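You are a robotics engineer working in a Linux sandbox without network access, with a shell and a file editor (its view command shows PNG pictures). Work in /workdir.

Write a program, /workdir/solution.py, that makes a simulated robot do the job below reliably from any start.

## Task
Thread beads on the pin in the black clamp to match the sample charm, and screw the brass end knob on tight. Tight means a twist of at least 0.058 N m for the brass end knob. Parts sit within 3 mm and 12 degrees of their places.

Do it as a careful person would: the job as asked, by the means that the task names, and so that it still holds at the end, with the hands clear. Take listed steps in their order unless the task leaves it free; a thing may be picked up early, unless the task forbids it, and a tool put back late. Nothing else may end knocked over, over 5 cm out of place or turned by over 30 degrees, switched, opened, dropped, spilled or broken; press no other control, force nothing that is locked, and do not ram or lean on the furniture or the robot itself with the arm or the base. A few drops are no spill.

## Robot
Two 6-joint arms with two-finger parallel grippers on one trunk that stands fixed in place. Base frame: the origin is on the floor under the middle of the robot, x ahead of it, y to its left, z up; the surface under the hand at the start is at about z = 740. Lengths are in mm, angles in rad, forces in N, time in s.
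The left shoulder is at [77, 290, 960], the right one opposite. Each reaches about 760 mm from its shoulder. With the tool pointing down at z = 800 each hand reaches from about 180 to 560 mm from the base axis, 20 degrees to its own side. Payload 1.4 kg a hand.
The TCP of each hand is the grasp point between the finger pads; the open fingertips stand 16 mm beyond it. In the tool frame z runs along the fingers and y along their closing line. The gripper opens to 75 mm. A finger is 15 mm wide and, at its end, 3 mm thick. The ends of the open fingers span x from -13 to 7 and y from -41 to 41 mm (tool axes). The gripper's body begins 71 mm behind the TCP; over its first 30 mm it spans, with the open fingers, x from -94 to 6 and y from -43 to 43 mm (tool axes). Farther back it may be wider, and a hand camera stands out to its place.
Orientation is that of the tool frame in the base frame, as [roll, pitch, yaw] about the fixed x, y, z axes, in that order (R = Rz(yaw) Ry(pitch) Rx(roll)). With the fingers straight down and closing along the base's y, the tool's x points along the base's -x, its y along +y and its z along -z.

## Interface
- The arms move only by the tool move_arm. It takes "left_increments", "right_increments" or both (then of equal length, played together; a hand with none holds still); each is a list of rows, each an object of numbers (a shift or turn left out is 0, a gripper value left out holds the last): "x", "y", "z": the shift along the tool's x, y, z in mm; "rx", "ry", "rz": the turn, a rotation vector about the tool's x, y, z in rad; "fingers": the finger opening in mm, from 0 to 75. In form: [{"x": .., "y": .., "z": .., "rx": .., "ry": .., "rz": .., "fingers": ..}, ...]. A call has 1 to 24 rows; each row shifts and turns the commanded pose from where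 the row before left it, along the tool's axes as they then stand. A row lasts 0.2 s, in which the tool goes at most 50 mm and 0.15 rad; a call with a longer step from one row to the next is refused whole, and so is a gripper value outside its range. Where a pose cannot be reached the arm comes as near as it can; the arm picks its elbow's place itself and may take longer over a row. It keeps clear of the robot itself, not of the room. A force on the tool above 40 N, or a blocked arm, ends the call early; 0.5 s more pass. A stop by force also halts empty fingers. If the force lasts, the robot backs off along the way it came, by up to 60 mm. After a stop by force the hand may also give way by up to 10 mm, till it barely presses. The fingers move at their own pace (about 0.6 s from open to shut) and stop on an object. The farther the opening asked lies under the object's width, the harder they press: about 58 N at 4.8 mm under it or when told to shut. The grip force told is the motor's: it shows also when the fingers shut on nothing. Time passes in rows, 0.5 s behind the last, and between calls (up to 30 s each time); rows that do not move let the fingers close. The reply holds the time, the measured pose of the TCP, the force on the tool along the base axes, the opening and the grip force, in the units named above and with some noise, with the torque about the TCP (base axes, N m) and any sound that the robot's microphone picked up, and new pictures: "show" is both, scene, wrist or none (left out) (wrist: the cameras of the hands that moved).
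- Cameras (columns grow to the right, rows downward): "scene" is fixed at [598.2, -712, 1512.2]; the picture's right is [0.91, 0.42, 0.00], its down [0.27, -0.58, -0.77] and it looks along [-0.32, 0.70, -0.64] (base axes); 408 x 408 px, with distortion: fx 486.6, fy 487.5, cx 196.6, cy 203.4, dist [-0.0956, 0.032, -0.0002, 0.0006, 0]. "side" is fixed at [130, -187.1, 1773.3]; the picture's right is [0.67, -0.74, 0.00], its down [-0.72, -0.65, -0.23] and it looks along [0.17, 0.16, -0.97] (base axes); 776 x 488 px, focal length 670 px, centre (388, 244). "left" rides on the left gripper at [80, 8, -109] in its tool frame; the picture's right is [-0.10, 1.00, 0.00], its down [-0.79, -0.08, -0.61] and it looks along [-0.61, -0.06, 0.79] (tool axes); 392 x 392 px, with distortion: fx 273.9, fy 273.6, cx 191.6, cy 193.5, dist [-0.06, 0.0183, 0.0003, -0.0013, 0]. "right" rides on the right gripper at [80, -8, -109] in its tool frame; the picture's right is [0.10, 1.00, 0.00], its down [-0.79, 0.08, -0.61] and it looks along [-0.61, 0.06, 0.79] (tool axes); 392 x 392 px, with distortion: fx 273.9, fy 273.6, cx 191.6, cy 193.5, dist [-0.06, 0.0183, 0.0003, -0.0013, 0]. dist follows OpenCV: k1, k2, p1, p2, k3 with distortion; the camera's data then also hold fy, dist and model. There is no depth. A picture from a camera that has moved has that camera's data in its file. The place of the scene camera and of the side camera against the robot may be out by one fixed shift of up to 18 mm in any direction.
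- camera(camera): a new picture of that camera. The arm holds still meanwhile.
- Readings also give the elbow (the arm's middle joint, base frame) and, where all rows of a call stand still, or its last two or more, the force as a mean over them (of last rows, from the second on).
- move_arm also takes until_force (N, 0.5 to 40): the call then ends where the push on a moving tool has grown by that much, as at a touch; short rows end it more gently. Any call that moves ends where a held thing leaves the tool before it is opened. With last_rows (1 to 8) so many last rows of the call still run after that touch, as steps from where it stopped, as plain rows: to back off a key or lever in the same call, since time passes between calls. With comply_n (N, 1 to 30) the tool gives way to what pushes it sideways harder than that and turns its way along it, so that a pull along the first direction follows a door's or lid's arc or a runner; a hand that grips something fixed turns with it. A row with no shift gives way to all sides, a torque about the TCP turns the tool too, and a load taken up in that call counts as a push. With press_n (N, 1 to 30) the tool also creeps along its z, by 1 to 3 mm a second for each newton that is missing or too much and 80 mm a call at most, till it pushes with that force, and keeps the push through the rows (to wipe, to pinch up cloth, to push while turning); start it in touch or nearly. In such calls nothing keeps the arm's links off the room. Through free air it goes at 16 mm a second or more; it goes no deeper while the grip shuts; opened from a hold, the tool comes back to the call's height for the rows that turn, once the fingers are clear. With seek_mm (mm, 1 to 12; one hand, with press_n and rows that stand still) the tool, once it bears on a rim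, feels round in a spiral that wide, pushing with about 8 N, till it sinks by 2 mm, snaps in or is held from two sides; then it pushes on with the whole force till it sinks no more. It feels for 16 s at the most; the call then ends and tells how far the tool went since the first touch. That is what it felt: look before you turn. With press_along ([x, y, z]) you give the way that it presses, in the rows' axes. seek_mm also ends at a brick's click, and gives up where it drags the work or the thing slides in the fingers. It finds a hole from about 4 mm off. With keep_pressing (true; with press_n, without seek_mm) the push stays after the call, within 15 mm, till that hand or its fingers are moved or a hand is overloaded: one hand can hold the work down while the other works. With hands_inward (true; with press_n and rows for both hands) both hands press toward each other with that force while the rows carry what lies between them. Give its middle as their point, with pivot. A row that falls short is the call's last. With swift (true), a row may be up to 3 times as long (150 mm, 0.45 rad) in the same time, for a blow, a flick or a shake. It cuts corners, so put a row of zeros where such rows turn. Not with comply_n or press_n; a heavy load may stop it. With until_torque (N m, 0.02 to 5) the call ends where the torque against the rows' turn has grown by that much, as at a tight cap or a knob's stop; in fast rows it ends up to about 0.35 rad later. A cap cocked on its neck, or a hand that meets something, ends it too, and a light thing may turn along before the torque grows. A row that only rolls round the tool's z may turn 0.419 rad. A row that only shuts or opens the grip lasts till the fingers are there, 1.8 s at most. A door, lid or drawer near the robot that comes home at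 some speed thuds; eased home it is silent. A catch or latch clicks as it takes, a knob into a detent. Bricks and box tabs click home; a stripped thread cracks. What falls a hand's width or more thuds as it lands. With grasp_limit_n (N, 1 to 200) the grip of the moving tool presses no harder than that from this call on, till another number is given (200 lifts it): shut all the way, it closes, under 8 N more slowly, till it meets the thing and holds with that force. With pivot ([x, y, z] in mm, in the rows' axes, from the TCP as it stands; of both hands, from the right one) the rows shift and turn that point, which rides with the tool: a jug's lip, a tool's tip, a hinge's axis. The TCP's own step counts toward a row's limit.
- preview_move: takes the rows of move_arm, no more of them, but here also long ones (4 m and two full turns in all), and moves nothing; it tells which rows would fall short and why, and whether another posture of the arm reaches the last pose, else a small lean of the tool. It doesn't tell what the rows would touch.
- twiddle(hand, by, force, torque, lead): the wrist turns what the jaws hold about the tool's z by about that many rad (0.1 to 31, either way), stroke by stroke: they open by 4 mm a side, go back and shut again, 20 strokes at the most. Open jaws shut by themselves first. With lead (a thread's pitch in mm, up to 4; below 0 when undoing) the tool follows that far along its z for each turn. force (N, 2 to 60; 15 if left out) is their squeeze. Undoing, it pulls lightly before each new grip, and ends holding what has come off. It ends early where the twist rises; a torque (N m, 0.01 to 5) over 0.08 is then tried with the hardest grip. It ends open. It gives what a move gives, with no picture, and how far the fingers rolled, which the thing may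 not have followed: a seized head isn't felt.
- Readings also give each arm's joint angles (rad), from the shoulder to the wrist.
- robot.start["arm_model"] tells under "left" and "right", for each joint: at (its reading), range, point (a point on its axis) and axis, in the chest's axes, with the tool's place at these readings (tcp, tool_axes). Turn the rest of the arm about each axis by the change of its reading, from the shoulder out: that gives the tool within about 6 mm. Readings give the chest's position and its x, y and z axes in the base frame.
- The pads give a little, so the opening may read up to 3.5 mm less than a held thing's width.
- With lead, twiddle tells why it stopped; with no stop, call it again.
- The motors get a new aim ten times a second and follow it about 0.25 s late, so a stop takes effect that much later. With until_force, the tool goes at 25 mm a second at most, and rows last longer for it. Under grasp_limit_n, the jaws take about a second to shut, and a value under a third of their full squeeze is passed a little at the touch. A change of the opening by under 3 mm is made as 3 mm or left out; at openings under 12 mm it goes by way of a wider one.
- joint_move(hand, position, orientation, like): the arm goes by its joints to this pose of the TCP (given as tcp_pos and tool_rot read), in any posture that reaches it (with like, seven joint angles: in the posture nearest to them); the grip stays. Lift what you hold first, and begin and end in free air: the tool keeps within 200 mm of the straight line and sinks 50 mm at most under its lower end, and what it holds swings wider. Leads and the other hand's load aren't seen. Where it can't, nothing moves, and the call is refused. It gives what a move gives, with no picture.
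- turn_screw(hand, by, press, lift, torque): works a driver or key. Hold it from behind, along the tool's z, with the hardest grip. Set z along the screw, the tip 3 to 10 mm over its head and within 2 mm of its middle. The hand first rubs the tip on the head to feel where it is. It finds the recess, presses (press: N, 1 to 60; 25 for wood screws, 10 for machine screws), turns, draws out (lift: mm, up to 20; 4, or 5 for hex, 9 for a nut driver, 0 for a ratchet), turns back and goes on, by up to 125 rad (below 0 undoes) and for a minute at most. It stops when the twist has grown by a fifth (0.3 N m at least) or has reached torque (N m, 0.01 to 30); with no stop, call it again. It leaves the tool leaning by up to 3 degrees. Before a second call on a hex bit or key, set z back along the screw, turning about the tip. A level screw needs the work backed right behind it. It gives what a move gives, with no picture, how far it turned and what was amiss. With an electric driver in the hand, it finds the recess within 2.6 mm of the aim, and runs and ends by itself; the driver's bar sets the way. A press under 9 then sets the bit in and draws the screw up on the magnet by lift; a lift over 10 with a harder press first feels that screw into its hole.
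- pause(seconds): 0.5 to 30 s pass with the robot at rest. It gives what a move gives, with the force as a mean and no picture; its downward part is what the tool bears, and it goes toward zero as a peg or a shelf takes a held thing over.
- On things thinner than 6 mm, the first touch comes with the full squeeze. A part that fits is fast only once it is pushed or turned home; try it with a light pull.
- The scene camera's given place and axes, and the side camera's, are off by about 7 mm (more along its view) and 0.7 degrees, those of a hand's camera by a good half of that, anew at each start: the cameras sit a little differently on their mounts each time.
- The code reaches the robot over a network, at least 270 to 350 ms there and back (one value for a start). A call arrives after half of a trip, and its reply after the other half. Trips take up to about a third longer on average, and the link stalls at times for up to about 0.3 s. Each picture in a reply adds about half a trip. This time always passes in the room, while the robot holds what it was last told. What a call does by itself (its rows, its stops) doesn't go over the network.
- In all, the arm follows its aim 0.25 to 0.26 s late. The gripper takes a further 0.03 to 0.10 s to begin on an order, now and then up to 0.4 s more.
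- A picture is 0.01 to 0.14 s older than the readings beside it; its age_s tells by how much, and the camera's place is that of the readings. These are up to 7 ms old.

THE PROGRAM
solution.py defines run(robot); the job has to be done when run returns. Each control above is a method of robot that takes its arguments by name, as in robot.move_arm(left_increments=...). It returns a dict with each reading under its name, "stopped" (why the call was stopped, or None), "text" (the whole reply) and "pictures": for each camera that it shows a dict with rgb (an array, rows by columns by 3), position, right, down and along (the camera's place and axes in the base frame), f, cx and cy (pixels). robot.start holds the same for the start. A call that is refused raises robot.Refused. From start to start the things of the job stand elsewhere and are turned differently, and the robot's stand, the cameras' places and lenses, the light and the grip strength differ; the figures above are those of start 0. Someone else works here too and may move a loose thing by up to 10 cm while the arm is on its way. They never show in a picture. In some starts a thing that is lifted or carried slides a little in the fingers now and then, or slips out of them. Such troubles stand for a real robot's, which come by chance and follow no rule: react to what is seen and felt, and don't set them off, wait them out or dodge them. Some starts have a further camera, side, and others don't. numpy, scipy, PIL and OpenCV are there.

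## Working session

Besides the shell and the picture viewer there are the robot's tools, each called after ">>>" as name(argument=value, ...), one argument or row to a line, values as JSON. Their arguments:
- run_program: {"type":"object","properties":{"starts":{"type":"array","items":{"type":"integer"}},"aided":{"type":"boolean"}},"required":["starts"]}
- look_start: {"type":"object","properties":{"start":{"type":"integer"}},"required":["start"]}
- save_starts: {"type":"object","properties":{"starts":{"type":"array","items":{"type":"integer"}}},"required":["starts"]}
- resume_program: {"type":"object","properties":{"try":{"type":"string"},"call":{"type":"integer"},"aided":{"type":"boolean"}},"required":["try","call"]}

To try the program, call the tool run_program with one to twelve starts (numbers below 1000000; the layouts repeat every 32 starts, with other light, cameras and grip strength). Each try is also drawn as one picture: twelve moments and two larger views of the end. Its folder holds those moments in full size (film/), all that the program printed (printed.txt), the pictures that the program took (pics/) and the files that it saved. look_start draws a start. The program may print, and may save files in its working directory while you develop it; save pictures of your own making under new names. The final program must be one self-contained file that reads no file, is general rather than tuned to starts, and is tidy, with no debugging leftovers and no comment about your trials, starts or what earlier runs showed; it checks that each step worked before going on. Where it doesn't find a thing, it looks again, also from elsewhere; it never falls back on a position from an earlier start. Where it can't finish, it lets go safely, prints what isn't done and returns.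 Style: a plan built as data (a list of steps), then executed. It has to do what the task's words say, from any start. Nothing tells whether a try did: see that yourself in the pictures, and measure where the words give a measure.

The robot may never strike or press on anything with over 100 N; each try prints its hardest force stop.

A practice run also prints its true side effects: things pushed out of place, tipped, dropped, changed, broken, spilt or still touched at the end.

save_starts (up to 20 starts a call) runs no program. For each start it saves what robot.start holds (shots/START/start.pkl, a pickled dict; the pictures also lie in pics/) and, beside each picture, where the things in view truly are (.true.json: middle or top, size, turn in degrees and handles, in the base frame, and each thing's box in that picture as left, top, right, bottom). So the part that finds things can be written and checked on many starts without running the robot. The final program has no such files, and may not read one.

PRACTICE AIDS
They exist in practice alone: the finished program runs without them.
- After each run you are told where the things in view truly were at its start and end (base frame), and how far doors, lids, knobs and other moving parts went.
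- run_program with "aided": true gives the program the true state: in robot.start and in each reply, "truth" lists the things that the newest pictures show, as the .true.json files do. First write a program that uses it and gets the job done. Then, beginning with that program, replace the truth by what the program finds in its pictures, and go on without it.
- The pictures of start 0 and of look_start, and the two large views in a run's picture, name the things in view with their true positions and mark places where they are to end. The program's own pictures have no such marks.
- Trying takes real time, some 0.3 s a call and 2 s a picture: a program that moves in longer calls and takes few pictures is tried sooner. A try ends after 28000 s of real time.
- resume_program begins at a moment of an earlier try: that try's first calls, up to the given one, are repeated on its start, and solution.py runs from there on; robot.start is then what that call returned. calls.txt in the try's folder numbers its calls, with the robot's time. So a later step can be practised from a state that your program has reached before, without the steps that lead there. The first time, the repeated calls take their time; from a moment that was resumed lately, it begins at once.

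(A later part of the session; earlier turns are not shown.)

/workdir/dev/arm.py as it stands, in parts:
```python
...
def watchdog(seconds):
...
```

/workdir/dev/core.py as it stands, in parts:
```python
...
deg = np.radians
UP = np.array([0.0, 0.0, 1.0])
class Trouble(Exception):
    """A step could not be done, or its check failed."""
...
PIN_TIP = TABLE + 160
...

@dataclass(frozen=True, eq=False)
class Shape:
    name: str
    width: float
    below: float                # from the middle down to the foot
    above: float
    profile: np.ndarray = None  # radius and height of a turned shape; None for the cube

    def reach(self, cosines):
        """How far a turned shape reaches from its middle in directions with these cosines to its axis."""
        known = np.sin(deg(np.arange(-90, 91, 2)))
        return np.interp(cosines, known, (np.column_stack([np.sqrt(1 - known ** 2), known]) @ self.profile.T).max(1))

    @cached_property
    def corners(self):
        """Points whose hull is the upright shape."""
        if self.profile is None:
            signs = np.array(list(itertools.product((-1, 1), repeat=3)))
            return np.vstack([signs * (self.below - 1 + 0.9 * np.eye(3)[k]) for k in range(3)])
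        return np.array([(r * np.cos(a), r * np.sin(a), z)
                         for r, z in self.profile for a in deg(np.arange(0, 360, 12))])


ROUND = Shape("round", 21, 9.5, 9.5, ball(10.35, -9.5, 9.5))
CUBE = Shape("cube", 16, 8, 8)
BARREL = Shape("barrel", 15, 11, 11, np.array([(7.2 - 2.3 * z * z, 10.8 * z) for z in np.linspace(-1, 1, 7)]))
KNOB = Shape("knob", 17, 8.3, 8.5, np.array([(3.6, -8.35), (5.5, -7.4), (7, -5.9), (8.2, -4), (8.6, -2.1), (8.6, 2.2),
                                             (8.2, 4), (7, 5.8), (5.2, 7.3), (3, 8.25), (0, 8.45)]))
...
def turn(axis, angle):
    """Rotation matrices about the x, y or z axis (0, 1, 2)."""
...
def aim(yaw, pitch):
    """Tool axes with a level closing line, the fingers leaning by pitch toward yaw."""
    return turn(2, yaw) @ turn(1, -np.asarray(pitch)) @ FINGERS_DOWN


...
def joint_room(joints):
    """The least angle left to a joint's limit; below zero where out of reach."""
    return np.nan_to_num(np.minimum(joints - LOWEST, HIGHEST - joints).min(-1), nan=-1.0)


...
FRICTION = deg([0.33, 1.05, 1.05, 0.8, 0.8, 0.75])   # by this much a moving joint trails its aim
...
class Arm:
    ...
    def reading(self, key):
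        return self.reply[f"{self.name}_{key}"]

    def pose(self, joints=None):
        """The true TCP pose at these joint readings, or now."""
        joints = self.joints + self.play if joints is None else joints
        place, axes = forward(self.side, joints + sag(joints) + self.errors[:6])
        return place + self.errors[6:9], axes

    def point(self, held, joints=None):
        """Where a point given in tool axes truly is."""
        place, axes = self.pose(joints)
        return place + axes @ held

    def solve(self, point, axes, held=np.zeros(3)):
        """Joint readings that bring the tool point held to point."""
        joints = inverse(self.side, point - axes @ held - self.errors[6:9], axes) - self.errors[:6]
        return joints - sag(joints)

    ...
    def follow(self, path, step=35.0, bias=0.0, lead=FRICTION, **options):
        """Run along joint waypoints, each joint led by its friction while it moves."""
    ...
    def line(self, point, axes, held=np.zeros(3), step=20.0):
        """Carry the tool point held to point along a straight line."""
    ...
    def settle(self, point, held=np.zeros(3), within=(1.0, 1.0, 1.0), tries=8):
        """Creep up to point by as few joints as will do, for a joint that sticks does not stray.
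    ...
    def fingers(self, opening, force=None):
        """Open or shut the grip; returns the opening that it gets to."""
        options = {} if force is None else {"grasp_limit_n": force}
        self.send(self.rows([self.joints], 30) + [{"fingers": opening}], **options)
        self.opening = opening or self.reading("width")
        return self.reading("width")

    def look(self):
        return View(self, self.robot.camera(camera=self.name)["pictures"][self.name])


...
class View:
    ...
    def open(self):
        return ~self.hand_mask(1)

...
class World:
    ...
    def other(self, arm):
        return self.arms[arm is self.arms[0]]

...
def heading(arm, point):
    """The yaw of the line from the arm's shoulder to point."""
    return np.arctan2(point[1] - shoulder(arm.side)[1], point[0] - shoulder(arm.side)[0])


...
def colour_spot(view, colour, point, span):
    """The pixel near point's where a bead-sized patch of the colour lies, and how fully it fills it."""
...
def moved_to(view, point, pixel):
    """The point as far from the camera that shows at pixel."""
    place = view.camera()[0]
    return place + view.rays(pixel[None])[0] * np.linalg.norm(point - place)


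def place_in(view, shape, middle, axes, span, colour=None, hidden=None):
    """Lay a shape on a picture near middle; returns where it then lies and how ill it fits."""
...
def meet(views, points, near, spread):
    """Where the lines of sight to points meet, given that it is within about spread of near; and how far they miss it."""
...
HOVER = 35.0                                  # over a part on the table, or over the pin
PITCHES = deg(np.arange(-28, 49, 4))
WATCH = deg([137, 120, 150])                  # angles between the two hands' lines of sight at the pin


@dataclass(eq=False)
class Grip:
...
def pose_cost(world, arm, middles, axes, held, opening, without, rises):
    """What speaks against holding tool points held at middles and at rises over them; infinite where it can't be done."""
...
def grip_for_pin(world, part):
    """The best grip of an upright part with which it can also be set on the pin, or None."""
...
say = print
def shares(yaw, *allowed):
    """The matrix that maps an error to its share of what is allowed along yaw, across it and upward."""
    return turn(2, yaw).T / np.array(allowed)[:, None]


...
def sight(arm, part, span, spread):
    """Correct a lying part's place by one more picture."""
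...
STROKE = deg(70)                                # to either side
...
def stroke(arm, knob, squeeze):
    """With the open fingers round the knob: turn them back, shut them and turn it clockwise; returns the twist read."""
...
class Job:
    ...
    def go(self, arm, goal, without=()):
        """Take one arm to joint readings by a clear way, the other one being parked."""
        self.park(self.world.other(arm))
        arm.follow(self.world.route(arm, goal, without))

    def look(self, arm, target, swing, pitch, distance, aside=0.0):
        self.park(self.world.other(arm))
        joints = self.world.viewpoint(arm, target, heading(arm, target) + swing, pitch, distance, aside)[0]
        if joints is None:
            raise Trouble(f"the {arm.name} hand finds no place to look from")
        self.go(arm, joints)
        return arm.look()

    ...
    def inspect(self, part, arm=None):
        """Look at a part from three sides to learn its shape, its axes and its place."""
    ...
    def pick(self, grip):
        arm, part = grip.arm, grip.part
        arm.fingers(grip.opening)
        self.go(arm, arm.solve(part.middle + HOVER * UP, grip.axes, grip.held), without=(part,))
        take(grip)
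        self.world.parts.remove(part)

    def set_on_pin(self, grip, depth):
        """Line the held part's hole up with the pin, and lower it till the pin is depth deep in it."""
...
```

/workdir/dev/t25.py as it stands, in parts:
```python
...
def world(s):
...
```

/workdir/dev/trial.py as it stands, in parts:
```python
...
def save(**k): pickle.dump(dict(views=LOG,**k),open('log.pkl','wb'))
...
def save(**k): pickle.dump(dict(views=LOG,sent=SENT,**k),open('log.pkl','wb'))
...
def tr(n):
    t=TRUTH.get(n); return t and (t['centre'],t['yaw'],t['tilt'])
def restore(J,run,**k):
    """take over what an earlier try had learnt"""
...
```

```bash
cd /workdir && cat src/h_hand.py src/k_job.py; cat dev/trial.py dev/off.py dev/t52.py dev/lint.sh dev/build.py
```

```text
# ---------------------------------------------------------------- handling a part

SQUEEZE = 20.0
GAP = 9.0            # between the pin's tip and a part that is being lined up
say = print


def shares(yaw, *allowed):
    """The matrix that maps an error to its share of what is allowed along yaw, across it and upward."""
    return turn(2, yaw).T / np.array(allowed)[:, None]


def lowest_fingertip(arm):
    place, axes = arm.pose()
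    return place[2] + (np.vstack(hand_pieces(round(arm.opening))[:2]) @ axes[2]).min()


def sight(arm, part, span, spread):
    """Correct a lying part's place by one more picture."""
    view = arm.look()
    pixel, fill = colour_spot(view, part.colour, part.middle, span)
    if fill < 0.1:
        raise Trouble(f"the {part.colour} part is no longer where it was")
    place, fault = place_in(view, part.shape, moved_to(view, part.middle, pixel), part.axes, 5, part.colour)
    before = part.middle
    part.middle = meet([view], [place], part.middle, spread)[0]
    say(" sight", part.middle - before, "fill %.2f fault %.2f" % (fill, fault))


def touch_down(arm, middle, held):
    """Lower the tool point held toward middle till the hand, or what it holds, bears on the ground."""
    for rise in (4, -3, -8):
        arm.settle(middle + rise * UP - 5 * arm.sinking_way(held) * (1, 1, 0), held, (1.5, 1.5, 2.5), tries=4)
        if not arm.sink(11, held):
            return
    raise Trouble("the fingers find no ground")


def centre_on(grip):
    """Bring the open fingers' middle onto the part, which lies between them already."""
    arm, part = grip.arm, grip.part
    for _ in range(4):
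        ok = arm.settle(part.middle, grip.held, shares(grip.yaw, 1.3, 0.3, 1.1), tries=12)
        sight(arm, part, 4, (1, 1, 2))
        miss = shares(grip.yaw, 2, 0.5, 2) @ (part.middle - arm.point(grip.held))
        say(" at", ok, miss * (2, 0.5, 2))
        if np.abs(miss).max() < 1:
            break


def take(grip):
    """From over the part: bring the fingers round it, shut them and lift it."""
    arm, part = grip.arm, grip.part
    sight(arm, part, 12, (4, 4, 1.5))
    for rise in (18, 7):
        arm.line(part.middle + rise * UP, grip.axes, grip.held, step=8)
        sight(arm, part, 6, (2, 2, 0.7))
    touch_down(arm, part.middle, grip.held)
    height = lowest_fingertip(arm) + rest_height(part.shape, part.axes)
    say(" touch %.1f" % (height - part.middle[2]), turn(2, grip.yaw).T @ (arm.point(grip.held) - part.middle), arm.reading("mean force"))
    if abs(height - part.middle[2]) > 12:
        raise Trouble("the fingers bear on something")
    part.middle = np.r_[part.middle[:2], height]
    sight(arm, part, 9, (6, 6, 0.1))
    centre_on(grip)
    place, axes = arm.pose()
    grip.held, grip.part_axes = (part.middle - place) @ axes * (1, 0, 1), axes.T @ part.axes
    width = arm.fingers(0, SQUEEZE)
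    say(" width", width, arm.reading("grasp_force"))
    if abs(width - part.shape.width + 0.8) > 2.5:
        raise Trouble(f"the fingers did not close on the {part.colour} part as they should")
    arm.line(arm.point(grip.held) + HOVER * UP, grip.axes, grip.held, step=10)
    check_hold(grip, arm.look(), doubt=0)


def check_hold(grip, view, doubt=0.08):
    """See how the part sits between the fingers; returns its place. A slide is believed if it fits better by doubt."""
    part, (place, axes) = grip.part, grip.arm.pose(view.joints)
    if grip.arm.reading("width") < part.shape.width - 4:
        raise Trouble(f"the {part.colour} part has slipped from the fingers")
    middle = place + axes @ grip.held
    (seen, fault), (slid, slid_fault) = (place_in(view, part.shape, middle, axes @ grip.part_axes, span, part.colour)
                                         for span in (0, 10))
    seen = slid if slid_fault < fault - doubt else seen
    say(" hold", grip.held, (seen - middle) @ axes, "fault %.2f %.2f" % (fault, slid_fault))
    grip.held = (seen - place) @ axes
    if part.shape is ROUND and part.axes[2, 2] > 0.999:
        hinge = unit(np.cross(axes[:, 1], UP))
        axis = Rotation.from_rotvec(hinge * lean_across(view, seen, hinge)).apply(UP) @ axes
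        grip.part_axes = along(unit(grip.part_axes[:, 2] * (1, 0, 1) + axis * (0, 1, 0)))
        say("  lean %.0f" % np.degrees(axis[1]))
    return seen


class Lineup:
    """One hand holds a part over the pin; its own camera shows the error across, the other hand's the error along."""

    def __init__(self, world, grip, yaw):
        self.world, self.grip, self.yaw, self.arm = world, grip, yaw, grip.arm
        self.watcher = world.other(grip.arm)
        level = aim(yaw, grip.pitch)
        self.axes = along(level @ grip.part_axes[:, 2]).T @ level
        self.tip = self.watched_tip = np.r_[world.pin, PIN_TIP]     # as each of the two arms reckons

    def stand_off(self):
        """Hold the part well over the tip, and forget what was measured."""
        self.tip = self.watched_tip = np.r_[self.world.pin, PIN_TIP]
        start = self.arm.point(self.grip.mouth)
        if start[2] < PIN_TIP + GAP:
            self.arm.line(np.r_[start[:2], PIN_TIP + 2 * GAP], self.axes, self.grip.mouth, step=8)
        self.arm.line(self.tip + 2 * GAP * UP, self.axes, self.grip.mouth, step=8)
        self.arm.settle(self.tip + 2 * GAP * UP, self.grip.mouth, (3, 3, 3))

    def watch_from(self, angle):
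        joints = self.world.viewpoint(self.watcher, self.tip + 10 * UP, self.yaw + self.arm.side * angle,
                                      deg(40), 230, leeway=deg(18))[0]
        if joints is None:
            raise Trouble(f"the {self.watcher.name} hand finds no place to watch the pin from")
        self.watcher.follow(self.world.route(self.watcher, joints))

    def tip_in(self, view, tip, covered):
        """The tip's place in a picture; of a tip that may be covered by so many mm, only the place sideways."""
        foot = np.r_[tip[:2], tip[2] + self.world.stack_top - PIN_TIP]
        if covered is not None and tip[2] - covered < foot[2] + 3:
            return tip
        seen, clarity = pin_tip_in(view, tip - (covered or 0) * UP, foot, 12 if covered is None else 5)
        say("  pin", view.arm.name, seen - tip, "clarity %.2f" % clarity)
        if covered is None:
            return seen
        across = unit(np.cross(seen - view.camera()[0], UP))
        return tip + across * (across @ (seen - tip)) if clarity > 0.3 else tip

    def measure(self, covered=None):
        """Learn from both hands' pictures where the tip is for the holding arm."""
        grip = self.grip
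        own, side = self.arm.look(), self.watcher.look()
        middle = check_hold(grip, own)
        tip, self.watched_tip = self.tip_in(own, self.tip, covered), self.tip_in(side, self.watched_tip, covered)
        way = unit((tip - own.camera()[0]) * (1, 1, covered is None))
        shift, (place, axes) = self.watched_tip - tip, self.arm.pose(own.joints)
        near = max(hand_pieces(round(self.arm.opening))[:2], key=lambda finger: finger.mean(0) @ axes.T @ (side.camera()[0] - middle))
        hidden = np.zeros(side.light.shape, np.uint8)
        fill_hull(hidden, side.project(place + shift + near @ axes.T), 1)
        (far, high), score = seen_aside(side, grip.part, middle + shift, axes @ grip.part_axes, way, grown(hidden, 2),
                                        4.0 if covered else 1.5)
        self.tip = tip - far * way - high * UP
        say(" measure far %.2f high %.2f score %.2f" % (far, high, score), "tip", self.tip, "miss", self.miss())

    def miss(self):
        """From where the mouth would get by sinking to the tip: along the yaw, across it; and the gap."""
        gap = self.arm.point(self.grip.mouth)[2] - self.tip[2]
        landing = self.arm.point(self.grip.mouth) + gap * self.arm.sinking_way(self.grip.mouth)
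        return np.r_[(self.tip - landing) @ turn(2, self.yaw)[:, :2], gap]

    def line_up(self, offset):
        """Bring the mouth to where sinking takes it onto the tip, or offset beyond it along the yaw."""
        arm, grip = self.arm, self.grip
        self.measure()
        for _ in range(5):
            way = arm.sinking_way(grip.mouth)
            slant = np.eye(3) + np.outer(way * (1, 1, 0), UP)
            arm.settle(self.tip + offset * turn(2, self.yaw)[:, 0] - GAP * way, grip.mouth,
                       shares(self.yaw, 0.4, 0.25, 2.5) @ slant, tries=16)
            self.measure(covered=0)
            if np.hypot(*(self.miss()[:2] + (offset, 0))) < 0.55:
                return

    def enter(self, depth):
        """Sink onto the pin; returns whether the tip is now in the hole, which it enters by depth."""
        went = self.arm.sink(self.miss()[2] + depth + 1, self.grip.mouth)
        by_reading = -self.miss()[2]
        self.measure(covered=max(by_reading, 0) + 3)
        offset = (self.tip - self.arm.point(self.grip.mouth)) @ turn(2, self.yaw)
        say(" SUNK", went, "%.1f" % by_reading, offset, self.arm.reading("mean force"))
        return offset[2] > 0.55 * depth and np.hypot(*offset[:2]) < 4


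# ---------------------------------------------------------------- screwing

STROKE = deg(70)                                # to either side
KNOB_HOLD = np.array([1.5, 0.0, 9.5])
KNOB_OPENING = 34.0
BEARING_DOWN = deg([0, 1.5, 0.75, 0, 0, 0])     # so that the knob never draws the pin out of its clamp


def swing(arm, middle, held, start, end, pitch=0.0, **options):
    """Turn the hand from one yaw to another about the upright through middle."""
    yaws = np.linspace(start, end, int(abs(end - start) / deg(7)) + 2)[1:]
    arm.follow(arm.solve(middle, aim(yaws, pitch), held), **options)


def stroke(arm, knob, squeeze):
    """With the open fingers round the knob: turn them back, shut them and turn it clockwise; returns the twist read."""
    ahead = heading(arm, knob.middle)
    now = np.arctan2(-arm.pose()[1][0, 1], arm.pose()[1][1, 1])
    swing(arm, knob.middle, KNOB_HOLD, now, ahead + STROKE)
    sight(arm, knob, 8, (3, 3, 0.3))
    arm.settle(knob.middle, KNOB_HOLD, shares(ahead + STROKE, 1.5, 1.2, 1.5))
    say(" regrip", turn(2, ahead + STROKE).T @ (knob.middle - arm.point(KNOB_HOLD)))
    width = arm.fingers(0, squeeze)
    force = arm.reading("grasp_force")
    swing(arm, arm.point(KNOB_HOLD), KNOB_HOLD, ahead + STROKE, ahead - STROKE,
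          lead=FRICTION * (1, 0, 0, 1, 1, 1), bias=BEARING_DOWN)
    twist = arm.reading("wrist_torque")[2]
    say(" STROKE w %.1f %.1f f %.1f" % (width, arm.reading("width"), force), "twist", twist, "lag", np.degrees(arm.command - arm.joints), arm.point(KNOB_HOLD) - knob.middle, arm.reading("mean force"), arm.reply.get("sound"))
    arm.fingers(KNOB_OPENING)
    return twist


# ---------------------------------------------------------------- the job

PARKED = deg([20, -2, 5, -8, 0, 0])
SURVEY = ((200, 170, -15, 0), (230, 290, 0, 0), (420, 300, 25, 8), (620, 290, -20, 0), (630, 110, 25, -8),
          (470, 140, -35, 0), (630, 20, 10, 0), (560, -40, -10, 0), (380, 10, 15, -10), (300, -90, 20, 0),
          (210, -30, 5, 0), (200, 60, -10, 10), (300, 130, 35, 0))     # x, y, swing and roll of each look


class Job:
    def __init__(self, robot):
        self.arms = [Arm(robot, name) for name in SIDES]
        self.world = World(self.arms)

    def park(self, arm):
        goal = PARKED * (arm.side, 1, 1, 1, 1, 1)
        if np.abs(arm.joints - goal).max() > deg(4):
            arm.follow(self.world.route(arm, goal))

    def go(self, arm, goal, without=()):
        """Take one arm to joint readings by a clear way, the other one being parked."""
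        self.park(self.world.other(arm))
        arm.follow(self.world.route(arm, goal, without))

    def look(self, arm, target, swing, pitch, distance, aside=0.0):
        self.park(self.world.other(arm))
        joints = self.world.viewpoint(arm, target, heading(arm, target) + swing, pitch, distance, aside)[0]
        if joints is None:
            raise Trouble(f"the {arm.name} hand finds no place to look from")
        self.go(arm, joints)
        return arm.look()

    def get_ready(self):
        for arm in self.arms:
            arm.jump(arm.joints)
            place, axes = arm.pose()
            if place[2] < SAMPLE_TOP + 60:
                arm.line(np.r_[place[:2], SAMPLE_TOP + 75], aim(np.arctan2(-axes[0, 1], axes[1, 1]), deg(5)))
            if arm.reading("width") < WIDE - 2:
                arm.fingers(WIDE)

    def survey(self):
        """Look over the table with both hands, learn the arms' errors and find the things."""
        world, views = self.world, []
        for arm in self.arms:
            own = [self.look(arm, np.array([x, y * arm.side, TABLE]), deg(swing * arm.side), deg(-12), 330, deg(aside * arm.side))
                   for x, y, swing, aside in SURVEY]
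            arm.table_tint = table_tint(own)
            views += own
        calibrate(self.arms, views, lambda blob: True)
        world.find_fixtures(views)
        calibrate(self.arms, views, world.is_loose, (7, 5, 4, 3, 3))
        world.find_fixtures(views)
        world.find_boards(views)
        world.find_parts(views)

    def best_looker(self, target, swings, pitch, distance):
        return min(self.arms, key=lambda arm: np.linalg.norm(target - shoulder(arm.side)) / 100 + sum(
            self.world.viewpoint(arm, target, heading(arm, target) + swing, pitch, distance)[1] for swing in swings))

    def inspect(self, part, arm=None):
        """Look at a part from three sides to learn its shape, its axes and its place."""
        swings = deg([-50, 0, 50])
        for each in self.arms:
            self.park(each)
        arm = arm or self.best_looker(part.middle, swings, deg(5), 170)
        views, spots = [], []
        for swing in swings:
            view = self.look(arm, part.middle, swing, deg(5), 170)
            pixel, fill = colour_spot(view, part.colour, part.middle, 14)
            if fill > 0.1:
                views.append(view)
                spots.append(moved_to(view, part.middle, pixel))
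        if len(views) < 2:
            raise Trouble(f"the {part.colour} part is no longer where it was")
        shapes = BEAD_SHAPES + (KNOB,) * (part.colour == "gold")
        part.shape, part.axes, places, fault = recognise(views, spots, part.colour, shapes)
        height = self.world.floor(part.middle[None])[0] + rest_height(part.shape, part.axes)
        part.middle, miss = meet(views, places, np.r_[part.middle[:2], height], (10, 10, 0.5))
        say("inspect", arm.name, part.colour, part.shape.name, part.middle, "tilt %.0f fault %.2f miss %.1f" % (np.degrees(np.arccos(part.axes[2, 2])), fault, miss))

    def pick(self, grip):
        arm, part = grip.arm, grip.part
        arm.fingers(grip.opening)
        self.go(arm, arm.solve(part.middle + HOVER * UP, grip.axes, grip.held), without=(part,))
        take(grip)
        self.world.parts.remove(part)

    def set_on_pin(self, grip, depth):
        """Line the held part's hole up with the pin, and lower it till the pin is depth deep in it."""
        arm, world = grip.arm, self.world
        lineup = Lineup(world, grip, pin_yaw(world, arm, grip.part.shape, grip.pitch, grip.held)[0])
        self.go(arm, arm.solve(lineup.tip + HOVER * UP, lineup.axes, grip.mouth))
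        for angle, offset in itertools.product(WATCH, (0, 0.9, -0.9)):
            lineup.stand_off()
            if offset == 0:
                lineup.watch_from(angle)
            lineup.line_up(offset)
            if lineup.enter(depth):
                self.park(lineup.watcher)
                return lineup
        raise Trouble("the pin does not go into the hole")

    def thread(self, grip):
        arm, shape, world = grip.arm, grip.part.shape, self.world
        lineup = self.set_on_pin(grip, 10)
        depth = min(PIN_TIP - world.stack_top - 7, 55)
        arm.line(lineup.tip - depth * UP, lineup.axes, grip.mouth, step=8)
        say(" low", arm.point(grip.mouth) - lineup.tip, arm.reading("mean force"))
        arm.fingers(shape.width + 22)
        arm.line(lineup.tip + HOVER * UP, lineup.axes, grip.mouth, step=15)
        arm.fingers(WIDE)
        self.look(arm, np.r_[world.pin, world.stack_top + shape.below], 0, deg(40), 200)
        world.stack_top += shape.below + shape.above

    def start_knob(self, grip):
        """Set the held knob on the pin and start it on its thread."""
        arm, knob = grip.arm, grip.part
        lineup = self.set_on_pin(grip, 4)
        ahead = heading(arm, self.world.pin)
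        start, end = lineup.yaw, min(lineup.yaw - deg(40), ahead - deg(20))
        swing(arm, arm.point(grip.held), grip.held, start, end, grip.pitch, lead=FRICTION * (1, 0, 0, 1, 1, 1), bias=BEARING_DOWN)
        arm.fingers(KNOB_OPENING)
        knob.middle, knob.axes = arm.point(grip.held), np.eye(3)
        say(" started", knob.middle, lineup.tip)
        arm.line(knob.middle + 4 * UP, aim(end, 0), KNOB_HOLD)
"""helpers for trials: logs the views for offline use"""
import core as C, numpy as np, pickle, time, traceback
from arm import watchdog
np.set_printoptions(precision=2,suppress=True,linewidth=200)
LOG=[]; TAG=['']; TRUTH={}
_look=C.Arm.look
def note(r):
    for t in r.get('truth',[]): TRUTH[t['name']]=t
def look(self):
    r=self.robot.camera(camera=self.name); note(r)
    v=C.View(self,r['pictures'][self.name]); v.index=len(LOG)+1
    LOG.append(dict(arm=self.name,joints=v.joints,opening=v.opening,errors=self.errors.copy(),tint=self.table_tint,tag=TAG[0],truth={t['name']:t for t in r.get('truth',[])},width=self.reading('width')))
    return v
C.Arm.look=look
def save(**k): pickle.dump(dict(views=LOG,**k),open('log.pkl','wb'))
SENT=[]
_send=C.Arm.send
def send(self,rows,via=None,**o):
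    before=self.joints.copy(); t=self.reply['t']
    try: _send(self,rows,via,**o)
    finally: SENT.append(dict(arm=self.name,before=before,command=self.command.copy(),after=self.joints.copy(),rows=len(rows),tag=TAG[0],force=self.reply.get(self.name+'_mean force'),torque=self.reading('wrist_torque'),t=self.reply['t']))
C.Arm.send=send
def save(**k): pickle.dump(dict(views=LOG,sent=SENT,**k),open('log.pkl','wb'))
import builtins
_out=open('say.txt','w')
def say(*a):
    print(*a,file=_out); _out.flush()
C.say=say
def tr(n):
    t=TRUTH.get(n); return t and (t['centre'],t['yaw'],t['tilt'])
def restore(J,run,**k):
    """take over what an earlier try had learnt"""
    L=pickle.load(open(f'/workdir/runs/{run}/log.pkl','rb')); W=J.world
    for a in J.arms:
        m=[v for v in L['views'] if v['arm']==a.name][-1]; a.errors=m['errors']; a.table_tint=m['tint']; a.opening=round(a.reading('width')); a.jump(a.joints)
    W.pin,W.sample,W.boards=L['pin'],L['sample'],L['boards']; TRUTH.update(L['truth'])
    off=np.r_[W.pin-TRUTH['charm pin']['centre'][:2],0]; P={}
    for n,t in TRUTH.items():
        if (n.endswith('bead') or 'knob' in n) and t['centre'][2]<770:
            P[n]=C.Part({'brass':'gold','yellow':'gold'}.get(n.split()[0],n.split()[0]),t['centre']+off); W.parts.append(P[n])
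    return P
"""offline helpers"""
import core as C, numpy as np, glob, cv2, pickle, time
from data import loadpic, truth, start
np.set_printoptions(precision=2,suppress=True,linewidth=200)
class Fake:
    def __init__(s,n): s.start=start(n%32)
def arms(n):
    r=Fake(n); return [C.Arm(r,h) for h in C.SIDES]
def views(run,A,sel=slice(1,None)):
    V=[]
    for a in A:
        for f in sorted(glob.glob(f'{run}/pics/*_{a.name}.png'))[sel]:
            v=C.View(a,loadpic(f)); moved=v.joints-a.joints; a.play=np.clip(a.play-moved,-C.PLAY,C.PLAY); a.joints=v.joints.copy(); v.joints=v.joints+a.play; a_play=a.play; a.play=np.zeros(6); V.append(v)
    return V
COL=dict(red=(255,0,0),teal=(0,255,200),blue=(0,0,255),gold=(255,255,0),cream=(255,0,255))
def draw(v,k=1):
    im=v.rgb.astype(np.uint8).copy()
    cs=cv2.findContours(v.hand_mask(0).astype(np.uint8),cv2.RETR_LIST,cv2.CHAIN_APPROX_NONE)[0]; cv2.drawContours(im,cs,-1,(0,255,0),1)
    for b in v.blobs: cv2.circle(im,tuple(int(x) for x in b.pixel),14,COL[b.colour],1)
    return im
def mont(ims,n,f='/workdir/dev/m.png',k=1):
    ims=[cv2.resize(i,None,fx=k,fy=k,interpolation=cv2.INTER_CUBIC) for i in ims]
    h=max(i.shape[0] for i in ims); w=max(i.shape[1] for i in ims)
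    ims=[np.pad(i,((0,h-i.shape[0]),(0,w-i.shape[1]),(0,0))) for i in ims]
    while len(ims)%n: ims.append(ims[0]*0)
    cv2.imwrite(f,np.vstack([np.hstack(ims[i:i+n]) for i in range(0,len(ims),n)])[...,::-1])
def load(run):
    """arms, world, views of a trial that used dev/trial.py"""
    run=f'/workdir/runs/{run}' if not run.startswith('/') else run
    L=pickle.load(open(run+'/log.pkl','rb')); s=int(run.split('start')[1]); A=arms(s); by={a.name:a for a in A}
    files=[f for f in sorted(glob.glob(run+'/pics/*.png')) if f.endswith(('left.png','right.png')) and not f.split('/')[-1].startswith('000')]
    files=files[-len(L['views']):]
    V=[]
    for f,m in zip(files,L['views']):
        a=by[m['arm']]; v=C.View(a,loadpic(f)); v.joints=m['joints']; v.opening=m['opening']; v.tag=m['tag']; v.meta=m; v.file=f; V.append(v)
        a.errors=m['errors']; a.table_tint=m['tint']
    for a in A:
        own=[v for v in V if v.arm is a][:10]
        if a.table_tint is None and own: a.table_tint=C.table_tint(own)
    W=C.World(A); W.pin,W.sample,W.boards=L['pin'],L['sample'],L['boards']
    return A,W,V,L
def crop(v,p,r=30,k=4,im=None):
    u=v.project(np.array(p,float)); im=v.rgb if im is None else im
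    return cv2.resize(cv2.getRectSubPix(im.astype(np.uint8),(2*r,2*r),(float(u[0]),float(u[1]))),None,fx=k,fy=k,interpolation=cv2.INTER_CUBIC)
from off import *
from core import *
ims=[]
for s in (0,5,11,15,16,18,19,21,23,25,26,31):
    A,W,V,L=load(f'013_start{s}')
    for v in [v for v in V if v.tag.startswith('sample')][:3]:
        c=np.r_[W.sample,840]; cam=v.camera()[0]; ac=unit(np.cross(c-cam,UP))
        g=c+np.arange(80,-90,-0.5)[:,None,None]*UP+np.arange(-20,20,0.5)[:,None]*ac
        im=sample(v.rgb,v.project(g),0).astype(np.uint8); cv2.putText(im,'%d e%d d%d'%(s,np.degrees(np.arcsin(unit(cam-c)[2])),np.linalg.norm(cam-c)),(0,10),0,0.3,(255,0,255),1); ims.append(im)
mont(ims,18)
cd /workdir; python dev/build.py && python -m pyflakes dev/core.py 2>/dev/null || python -c "import sys; sys.path.insert(0,'dev'); import core"
import glob,sys
src=''.join(open(f).read() for f in sorted(glob.glob('/workdir/src/[a-z]_*.py')))
open('/workdir/dev/core.py','w').write(src.rstrip()+'\n')
```

```bash
cd /workdir && cat runs/017_start3/solution.py; echo ------; cat runs/018_start3/solution.py; cat dev/t51.py dev/t25.py; nproc; free -g
```

```text
import sys; sys.path.insert(0,'/workdir/dev')
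from trial import *
deg=C.deg
NAMES=['red round bead','cream cube bead','teal barrel bead','yellow round bead','blue cube bead','cream round bead']
def run(robot):
    watchdog(3000); note(robot.start); J=C.Job(robot); W=J.world
    try:
        J.get_ready(); TAG[0]='survey'; J.survey()
        say('pin',W.pin,tr('charm pin'),len(W.parts),'parts')
        for n in NAMES:
            say('=====',n,tr(n),len(LOG)); TAG[0]=n
            off=np.r_[W.pin-TRUTH['charm pin']['centre'][:2],0]
            part=min(W.parts,key=lambda p:np.linalg.norm(p.middle-TRUTH[n]['centre']-off))
            J.inspect(part)
            grip=C.grip_for_pin(W,part); say(grip.arm.name,np.degrees([grip.yaw,grip.pitch]),grip.held,grip.opening)
            TAG[0]='pick '+n; J.pick(grip); say(' true',tr(n))
            TAG[0]='thread '+n; J.thread(grip); say(' true',tr(n),tr('charm pin')); print(n,tr(n)[0],end=';')
    except Exception as e: say(traceback.format_exc()); print(repr(e))
    save(pin=W.pin,sample=W.sample,boards=W.boards,truth=TRUTH)
------
import sys; sys.path.insert(0,'/workdir/dev')
from trial import *
deg=C.deg; n='brass end knob'
def run(robot):
    watchdog(2000); J=C.Job(robot); W=J.world
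    try:
        P=restore(J,'017_start3'); W.stack_top=892.5; part=P[n]; TAG[0]=n
        J.inspect(part); grip=C.grip_for_pin(W,part); arm=grip.arm; say(grip.arm.name,np.degrees([grip.yaw,grip.pitch]),grip.held,grip.opening)
        TAG[0]='pick '+n; J.pick(grip); say(' true',tr(n))
        TAG[0]='thread '+n; J.start_knob(grip); TAG[0]='screw'; still=0; last=None; forces=[8,8,8,8,12,12,16,20,30,45,58]
        for i in range(40):
            C.stroke(arm,part,forces[still]); y=tr(n)[1]; say(' true',forces[still],tr(n),tr('charm pin'),None if last is None else (last-y)%360, [l for l in arm.reply['text'].split('\n') if 'sound' in l.lower()])
            if still or (last is not None and i>5 and not 60<(last-y)%360<300): still+=1
            last=y
            if still>=len(forces): break
        arm.look(); say(' true',tr(n)); arm.line(part.middle+40*C.UP,arm.pose()[1],C.KNOB_HOLD); arm.look()
    except Exception as e: say(traceback.format_exc()); print(repr(e))
    save(pin=W.pin,sample=W.sample,boards=W.boards,truth=TRUTH)
from t25 import *
from core import *
pins=sorted({tuple(world(s)[0].pin) for s in range(32) if world(s)[0]})
A=arms(0)
for pin in [(515,-80),(515,-30),(515,120),(565,-30),(465,120),(415,-80)]:
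    m=np.r_[pin,902.]; a=min(A,key=lambda a:np.linalg.norm(m-shoulder(a.side))); h=heading(a,m); out=[]
    for p in (8,15,22,30,38,46,54):
        for half in (70,60,50,40,30):
            j=a.solve(m,aim(h+deg(np.linspace(-half,half,15)),deg(p)),KNOB_HOLD)
            if joint_room(j).min()>deg(3): out.append('p%d h%d %s'%(p,half,np.degrees(np.ptp(j,axis=0))[:4].round().astype(int).tolist())); break
    print(pin,a.name[0],' | '.join(out))
# planner feasibility on the true layouts
from off import *
SH=dict(round=C.ROUND,barrel=C.BARREL,knob=C.KNOB,cube=C.CUBE)
NEED=['red round bead','cream cube bead','teal barrel bead','yellow round bead','blue cube bead','cream round bead','brass end knob']
def world(s):
    T=truth(s); A=arms(s); W=C.World(A)
    for a in A: a.joints=C.PARKED*(a.side,1,1,1,1,1)
    for r in glob.glob(f'/workdir/runs/013_start{s}/log.pkl')[:1]: T={**pickle.load(open(r,'rb'))['truth'],**T}
    if 'charm pin' not in T: return None,None
    W.pin=np.array(T['charm pin']['centre'][:2]); W.sample=np.array(T['sample charm']['centre'][:2]) if 'sample charm' in T else W.pin+[140,50]
    P={}
    for n,t in T.items():
        if 'bead board' in n: W.boards.append((np.array(t['centre'][:2]),C.turn(2,C.deg(t['yaw']))[:2,:2].T))
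        if n.endswith('bead') or 'knob' in n:
            w=n.split(); P[n]=C.Part(w[0],np.array(t['centre']),shape=SH['knob' if 'knob' in w else w[1]],axes=C.turn(2,C.deg(t['yaw']))); P[n].tilt=t['tilt']; W.parts.append(P[n])
    return W,P
if __name__=='__main__':
  for s in range(32):
    W,P=world(s); out=[]; t=time.process_time()
    if W is None: continue
    for n in NEED:
        if n not in P: out.append('   ?    '); continue
        g=C.grip_for_pin(W,P[n]); W.parts.remove(P[n])
        out.append('%s%3.0f %3.1f'%(g.arm.name[0],np.degrees(g.pitch),g.cost) if g else 'NONE %s'%P[n].middle[:2].astype(int))
    print(s,W.pin.astype(int),' | '.join(out),'%.1fs'%(time.process_time()-t))
2
               total        used        free      shared  buff/cache   available
Mem:               3           0           3           0           0           3
Swap:              0           0           0
```

```bash
cd /workdir && cat runs/018_start3/say.txt | tail -40; ls runs/018_start3; tail -5 runs/018_start3/calls.txt; cat runs/018_start3/printed.txt | tail; sed -n 636,645p runs/017_start3/calls.txt | cut -c1-200; wc -l runs/017_start*/calls.txt
```

```text
right [ 0. 24.] [ 1.91  0.   11.54] 31
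 sight [-0.89  0.29 -0.14] fill 0.75 fault 0.08
 sight [-1.16 -0.45 -0.18] fill 0.74 fault 0.08
 sight [ 0.6  -0.06  0.1 ] fill 0.78 fault 0.09
 touch 0.3 [ 0.16  0.47 -1.82] [-8.39, -0.69, 5.94]
 sight [-1.62 -0.56 -0.  ] fill 0.75 fault 0.15
 sight [ 0.22 -0.76  0.91] fill 0.74 fault 0.18
 at False [ 0.54 -0.61  2.2 ]
 sight [-0.02 -0.13 -0.21] fill 0.74 fault 0.17
 at False [0.43 0.02 1.21]
 width 15.6 16.2
 hold [ 1.03  0.   10.59] [-0.48  0.15 -0.32] fault 0.10 0.09
 true ([578.0, -273.0, 772.0], 18.0, 1)
 hold [ 0.55  0.15 10.27] [ 0.02 -0.04  0.02] fault 0.10 0.10
  pin right [-0.63 -1.29 -1.59] clarity 1.33
  pin left [-0.52  0.85 -3.09] clarity 1.17
 measure far 0.46 high 1.03 score 0.79 tip [466.26 -33.61 897.7 ] miss [ 0.14 -0.82 20.61]
 hold [ 0.57  0.11 10.29] [0.05 0.09 0.03] fault 0.10 0.10
  pin right [ 0.23 -0.71 -0.74] clarity 1.19
  pin left [ 0.23  0.12 -0.16] clarity 0.87
 measure far 0.85 high -0.52 score 0.78 tip [466.42 -34.54 898.22] miss [-0.58 -0.87  7.29]
 hold [ 0.62  0.2  10.31] [0.03 0.03 0.02] fault 0.11 0.11
  pin right [ 0.11 -1.47 -1.66] clarity 1.24
  pin left [ 0.19  0.19 -0.41] clarity 0.78
 measure far 0.14 high 0.12 score 0.83 tip [466.86 -34.8  898.09] miss [-0.06 -0.44  7.4 ]
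 hold [ 0.66  0.23 10.33] [ 0.01 -0.15  0.02] fault 0.09 0.09
 measure far -0.18 high 0.61 score 0.75 tip [466.9  -34.63 897.49] miss [-0.1  -0.09 -2.45]
 SUNK False 3.0 [ 0.17 -0.28  2.45] [-0.23, 0.0, 4.66]
 started [469.19 -33.14 902.66] [466.9  -34.63 897.49]
Traceback (most recent call last):
  File "solution.py", line 10, in run
    TAG[0]='thread '+n; J.start_knob(grip); TAG[0]='screw'; still=0; last=None; forces=[8,8,8,8,12,12,16,20,30,45,58]
                        ~~~~~~~~~~~~^^^^^^
  File "/workdir/dev/core.py", line 1662, in start_knob
    arm.line(knob.middle + 4 * UP, aim(end, 0), KNOB_HOLD)
    ~~~~~~~~^^^^^^^^^^^^^^^^^^^^^^^^^^^^^^^^^^^^^^^^^^^^^^
  File "/workdir/dev/core.py", line 295, in line
    raise Trouble(f"the {self.name} arm cannot reach there")
core.Trouble: the right arm cannot reach there

calls.txt
film
film.png
log.pkl
pics
printed.txt
say.txt
solution.py
722 1182.5 s camera
723 1183.0 s camera
724 1187.5 s move_arm
725 1190.5 s move_arm
726 1192.0 s move_arm
Trouble('the right arm cannot reach there')
636 1042.8 s move_arm
637 1044.7 s move_arm
638 1046.9 s move_arm
639 1048.3 s move_arm
640 1050.8 s move_arm
641 1051.2 s camera
  708 runs/017_start12/calls.txt
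  601 runs/017_start20/calls.txt
  641 runs/017_start3/calls.txt
 1950 total
```

```bash
cd /workdir && python - <<'E'
import re
p='src/g_plan.py'; s=open(p).read()
s=s.replace('''WATCH = deg([137, 120, 150])                  # angles between the two hands' lines of sight at the pin
''','''WATCH = deg([137, 120, 150])                  # angles between the two hands' lines of sight at the pin
KNOB_HOLD = np.array([1.5, 0.0, 9.5])         # where the knob lies between the fingers that turn it
KNOB_OPENING = 34.0
''')
s=s.rstrip()+'''


@dataclass
class Stroke:
    """How an arm turns the knob on the pin: clockwise from one yaw to the other."""
    arm: Arm
    pitch: float
    start: float
    end: float


def best_stroke(world):
    """The longest easy stroke. At a pitch near 15 degrees the wrist stays over the pin and the big joints rest."""
    best, least = None, np.inf
    for arm, pitch in itertools.product(world.arms, deg(np.arange(10, 51, 5))):
        yaws = heading(arm, world.pin) + deg(np.arange(90, -91, -5))
        costs = pose_cost(world, arm, np.r_[world.pin, PIN_TIP], aim(yaws, pitch), KNOB_HOLD, KNOB_OPENING, ("pin",), (-2, 25))
        for first, last in itertools.combinations(range(len(yaws)), 2):
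            span = yaws[first] - yaws[last]
            cost = costs[first:last + 1].max() + deg(500) / min(span, deg(130)) + abs(pitch - deg(15)) / deg(10)
            if cost < least:
                best, least = Stroke(arm, pitch, yaws[first], yaws[last]), cost
    if best is None or best.start - best.end < deg(30):
        raise Trouble("neither hand can turn the knob where the pin stands")
    return best
'''
open(p,'w').write(s)
p='src/h_hand.py'; s=open(p).read()
s=s[:s.index('# ---------------------------------------------------------------- screwing')]+'''# ---------------------------------------------------------------- screwing

BEARING_DOWN = deg([0, 1.5, 0.75, 0, 0, 0])     # so that the knob never draws the pin out of its clamp


def swing(stroke, middle, start, end, **options):
    """Turn the hand from one yaw to another about the upright through middle."""
    yaws = np.linspace(start, end, int(abs(end - start) / deg(7)) + 2)[1:]
    stroke.arm.follow(stroke.arm.solve(middle, aim(yaws, stroke.pitch), KNOB_HOLD), **options)


def surround_knob(stroke, knob):
    """From over the knob on the pin: measure it from both ends of the stroke and lower the open fingers round it."""
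    arm, views, places = stroke.arm, [], []
    for start, end in itertools.pairwise([stroke.start, stroke.start, stroke.end]):
        swing(stroke, knob.middle + 25 * UP, start, end)
        view = arm.look()
        pixel, fill = colour_spot(view, knob.colour, knob.middle, 14)
        if fill < 0.1:
            raise Trouble("the knob is not on the pin")
        views.append(view)
        places.append(place_in(view, KNOB, moved_to(view, knob.middle, pixel), knob.axes, 5, knob.colour)[0])
    before = knob.middle
    knob.middle, miss = meet(views, places, knob.middle, (8, 8, 1))
    say(" surround", knob.middle - before, "miss %.1f" % miss)
    for rise in (12, 0):
        arm.line(knob.middle + rise * UP, aim(stroke.end, stroke.pitch), KNOB_HOLD, step=6)
        sight(arm, knob, 8, (3, 3, 0.3))


def turn_knob(stroke, knob, squeeze):
    """With the open fingers round the knob: swing them back, shut them and turn it; returns the twist read."""
    arm = stroke.arm
    swing(stroke, knob.middle, stroke.end, stroke.start)
    sight(arm, knob, 8, (3, 3, 0.3))
    arm.settle(knob.middle, KNOB_HOLD, shares(stroke.start, 1.5, 1.2, 1.5))
    say(" regrip", turn(2, stroke.start).T @ (knob.middle - arm.point(KNOB_HOLD)))
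    width = arm.fingers(0, squeeze)
    force = arm.reading("grasp_force")
    swing(stroke, arm.point(KNOB_HOLD), stroke.start, stroke.end, lead=FRICTION * (1, 0, 0, 1, 1, 1), bias=BEARING_DOWN)
    twist = arm.reading("wrist_torque")[2]
    say(" STROKE w %.1f %.1f f %.1f" % (width, arm.reading("width"), force), "twist", arm.reading("wrist_torque"), "lag", np.degrees(arm.command - arm.joints), arm.point(KNOB_HOLD) - knob.middle, arm.reading("mean force"), arm.reply.get("sound"))
    arm.fingers(KNOB_OPENING)
    return twist
'''
open(p,'w').write(s)
p='src/k_job.py'; s=open(p).read()
s=s[:s.index('    def start_knob')]+'''    def set_knob(self, grip):
        """Set the held knob on the pin's tip and draw back."""
        arm, knob = grip.arm, grip.part
        lineup = self.set_on_pin(grip, 3.5)
        arm.fingers(KNOB_OPENING)
        knob.middle, knob.axes = arm.point(grip.held), np.eye(3)
        say(" started", knob.middle, lineup.tip)
        arm.line(knob.middle + HOVER * UP, lineup.axes, grip.held, step=10)
'''
open(p,'w').write(s)
E
sh dev/lint.sh; cat > dev/t53.py <<'E'
from t25 import *
from core import *
for s in range(32):
    W,P=world(s)
    if W is None: continue
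    t=time.process_time(); k=best_stroke(W); a=k.arm
    j=a.solve(np.r_[W.pin,900],aim(np.linspace(k.start,k.end,15),k.pitch),KNOB_HOLD)
    print(s,W.pin.astype(int),a.name,np.degrees([k.pitch,k.start-heading(a,W.pin),k.end-heading(a,W.pin)]).round(),np.degrees(np.ptp(j,axis=0)).round(),'room %.0f'%np.degrees(joint_room(j).min()),'%.1fs'%(time.process_time()-t))
E
cd dev && timeout 300 python t53.py
```

```text
0 [365  20] left [ 15.  65. -65.] [  0.   3.   4.  11.  27. 129.] room 26 0.4s
1 [465  70] left [ 15.  65. -65.] [  0.   3.   6.  12.  27. 129.] room 17 0.3s
2 [415 120] left [ 15.  65. -65.] [  0.   3.   4.  10.  27. 129.] room 27 0.3s
3 [465 -30] right [ 20.  60. -60.] [  4.   7.  12.  16.  35. 121.] room 18 0.3s
4 [515 -30] right [ 35.  55. -55.] [ 12.  13.  25.  28.  61. 112.] room 22 0.2s
5 [515 -30] right [ 35.  55. -55.] [ 12.  13.  25.  28.  61. 112.] room 22 0.2s
6 [415  70] left [ 15.  65. -65.] [  0.   3.   5.  11.  27. 129.] room 24 0.4s
7 [415 120] left [ 15.  65. -65.] [  0.   3.   4.  10.  27. 129.] room 27 0.3s
8 [465 -30] right [ 20.  60. -60.] [  4.   7.  12.  16.  35. 121.] room 18 0.3s
9 [415 -30] right [ 15.  65. -65.] [  0.   3.   5.  11.  27. 129.] room 21 0.4s
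10 [465  20] left [ 20.  60. -60.] [  4.   7.  13.  16.  35. 121.] room 17 0.3s
11 [415  70] left [ 15.  65. -65.] [  0.   3.   5.  11.  27. 129.] room 24 0.3s
12 [465  20] left [ 20.  60. -60.] [  4.   7.  13.  16.  35. 121.] room 17 0.3s
13 [465  70] left [ 15.  65. -65.] [  0.   3.   6.  12.  27. 129.] room 17 0.3s
14 [415  70] left [ 15.  65. -65.] [  0.   3.   5.  11.  27. 129.] room 24 0.3s
15 [415 120] left [ 15.  65. -65.] [  0.   3.   4.  10.  27. 129.] room 27 0.3s
16 [515 120] left [ 20.  60. -60.] [  4.   7.  13.  16.  35. 121.] room 18 0.2s
17 [565 -30] right [ 45.  50. -50.] [16. 15. 29. 31. 74. 97.] room 19 0.1s
18 [515 -80] right [ 25.  55. -55.] [  6.   9.  16.  19.  43. 111.] room 20 0.2s
19 [515 120] left [ 20.  60. -60.] [  4.   7.  13.  16.  35. 121.] room 18 0.2s
20 [415  70] left [ 15.  65. -65.] [  0.   3.   5.  11.  27. 129.] room 24 0.3s
21 [415  20] left [ 15.  65. -65.] [  0.   3.   6.  11.  27. 129.] room 20 0.4s
23 [465 120] left [ 15.  65. -65.] [  0.   3.   5.  11.  27. 129.] room 21 0.3s
24 [365  20] left [ 15.  65. -65.] [  0.   3.   4.  11.  27. 129.] room 26 0.4s
25 [415  70] left [ 15.  65. -65.] [  0.   3.   5.  11.  27. 129.] room 24 0.3s
26 [465  70] left [ 15.  65. -65.] [  0.   3.   6.  12.  27. 129.] room 17 0.3s
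27 [415 -30] right [ 15.  65. -65.] [  0.   3.   5.  11.  27. 129.] room 21 0.4s
28 [415 -30] right [ 15.  65. -65.] [  0.   3.   5.  11.  27. 129.] room 21 0.4s
29 [415 -80] right [ 15.  65. -65.] [  0.   3.   5.  11.  27. 129.] room 25 0.3s
30 [515 -80] right [ 25.  55. -55.] [  6.   9.  16.  19.  43. 111.] room 20 0.2s
31 [415  70] left [ 15.  65. -65.] [  0.   3.   5.  11.  27. 129.] room 24 0.3s
```

```bash
cd /workdir && cat > solution.py <<'E'
import sys; sys.path.insert(0,'/workdir/dev')
from trial import *
deg=C.deg; n='brass end knob'
def run(robot):
    watchdog(2000); J=C.Job(robot); W=J.world
    try:
        P=restore(J,'017_start3'); W.stack_top=892.5; part=P[n]; TAG[0]=n
        J.inspect(part); grip=C.grip_for_pin(W,part); arm=grip.arm; say(grip.arm.name,np.degrees([grip.yaw,grip.pitch]),grip.held,grip.opening)
        TAG[0]='pick '+n; J.pick(grip); say(' true',tr(n))
        TAG[0]='thread '+n; J.set_knob(grip); TAG[0]='screw'; still=0; last=None; forces=[8,8,8,8,5,12,12,16,16,20,25,30,45,58,58]
        W.stack_top=909
        st=C.best_stroke(W); arm=st.arm; arm.fingers(C.KNOB_OPENING)
        J.go(arm,arm.solve(part.middle+25*C.UP,C.aim(st.start,st.pitch),C.KNOB_HOLD),without=('pin',))
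        C.surround_knob(st,part)
        for i in range(50):
            C.turn_knob(st,part,forces[still]); y=tr(n)[1]; say(' true',forces[still],tr(n),tr('charm pin'),None if last is None else (last-y)%360, [l for l in arm.reply['text'].split('\n') if 'sound' in l.lower()])
            if still or (last is not None and i>5 and not 50<(last-y)%360<300): still+=1
            last=y
            if still>=len(forces): break
        arm.look(); say(' true',tr(n)); arm.line(part.middle+40*C.UP,arm.pose()[1],C.KNOB_HOLD); arm.look()
    except Exception as e: say(traceback.format_exc()); print(repr(e))
    save(pin=W.pin,sample=W.sample,boards=W.boards,truth=TRUTH)
E
```

```text
(no output)
```

>>> resume_program(
  try="017_start3",
  call=641,
  aided=true,
)

```text
start 3: the program ran to its end; ended at 1940 s after 426 calls; force stops 0; side effects: charm end is still touched; picture: runs/019_start3/film.png
truly, at the start (base frame, mm): red round bead middle [327.0, -259.0, 749.0], turned -148.0 degrees; cream cube bead middle [419.0, 44.0, 748.0], turned 28.0 degrees; teal barrel bead middle [430.0, -285.0, 751.0], turned -140.0 degrees; yellow round bead middle [339.0, -72.0, 749.0], turned -178.0 degrees; blue cube bead middle [343.0, 40.0, 748.0], turned -146.0 degrees; cream round bead middle [532.0, -92.0, 749.0], turned -48.0 degrees; brass end knob middle [583.0, -273.0, 748.0], turned 19.0 degrees; blue barrel bead middle [435.0, -171.0, 759.0], turned -90.0 degrees; dark bead board middle [435.0, -195.0, 747.0], turned -90.0 degrees; red cube bead middle [387.0, 111.0, 756.0], turned -90.0 degrees; pale bead board middle [435.0, 135.0, 747.0], turned -90.0 degrees; teal round bead middle [435.0, 111.0, 757.0], turned -90.0 degrees; charm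 pin middle [465.0, -30.0, 826.0], turned -90.0 degrees; bearing cap middle [495.0, -492.0, 754.0], turned -90.0 degrees; bearing cap middle [495.0, -537.0, 754.0], turned -90.0 degrees; sample charm middle [630.0, -62.0, 825.0], turned -59.0 degrees
truly, at the end (base frame, mm): red round bead middle [467.0, -31.0, 792.0], turned 62.0 degrees; cream cube bead middle [467.0, -32.0, 809.0], turned 160.0 degrees; teal barrel bead middle [468.0, -32.0, 828.0], turned 9.0 degrees; yellow round bead middle [468.0, -33.0, 848.0], turned -131.0 degrees; blue cube bead middle [469.0, -34.0, 866.0], turned 153.0 degrees; cream round bead middle [469.0, -35.0, 883.0], turned 42.0 degrees; brass end knob middle [469.0, -36.0, 901.0], turned 53.0 degrees; charm pin middle [467.0, -33.0, 826.0], turned -90.0 degrees; blue barrel bead middle [435.0, -171.0, 759.0], turned -90.0 degrees; teal round bead middle [435.0, 111.0, 757.0], turned -90.0 degrees; red cube bead middle [387.0, 111.0, 756.0], turned -90.0 degrees; sample charm middle [630.0, -62.0, 825.0], turned -59.0 degrees; dark bead board middle [435.0, -195.0, 747.0], turned -90.0 degrees; pale bead board middle [435.0, 135.0, 747.0], turned -90.0 degrees
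Trouble('the right arm was stopped: stopped in row 15 (right hand): the held thing left the tool; the commanded pose is now the measured one')
```

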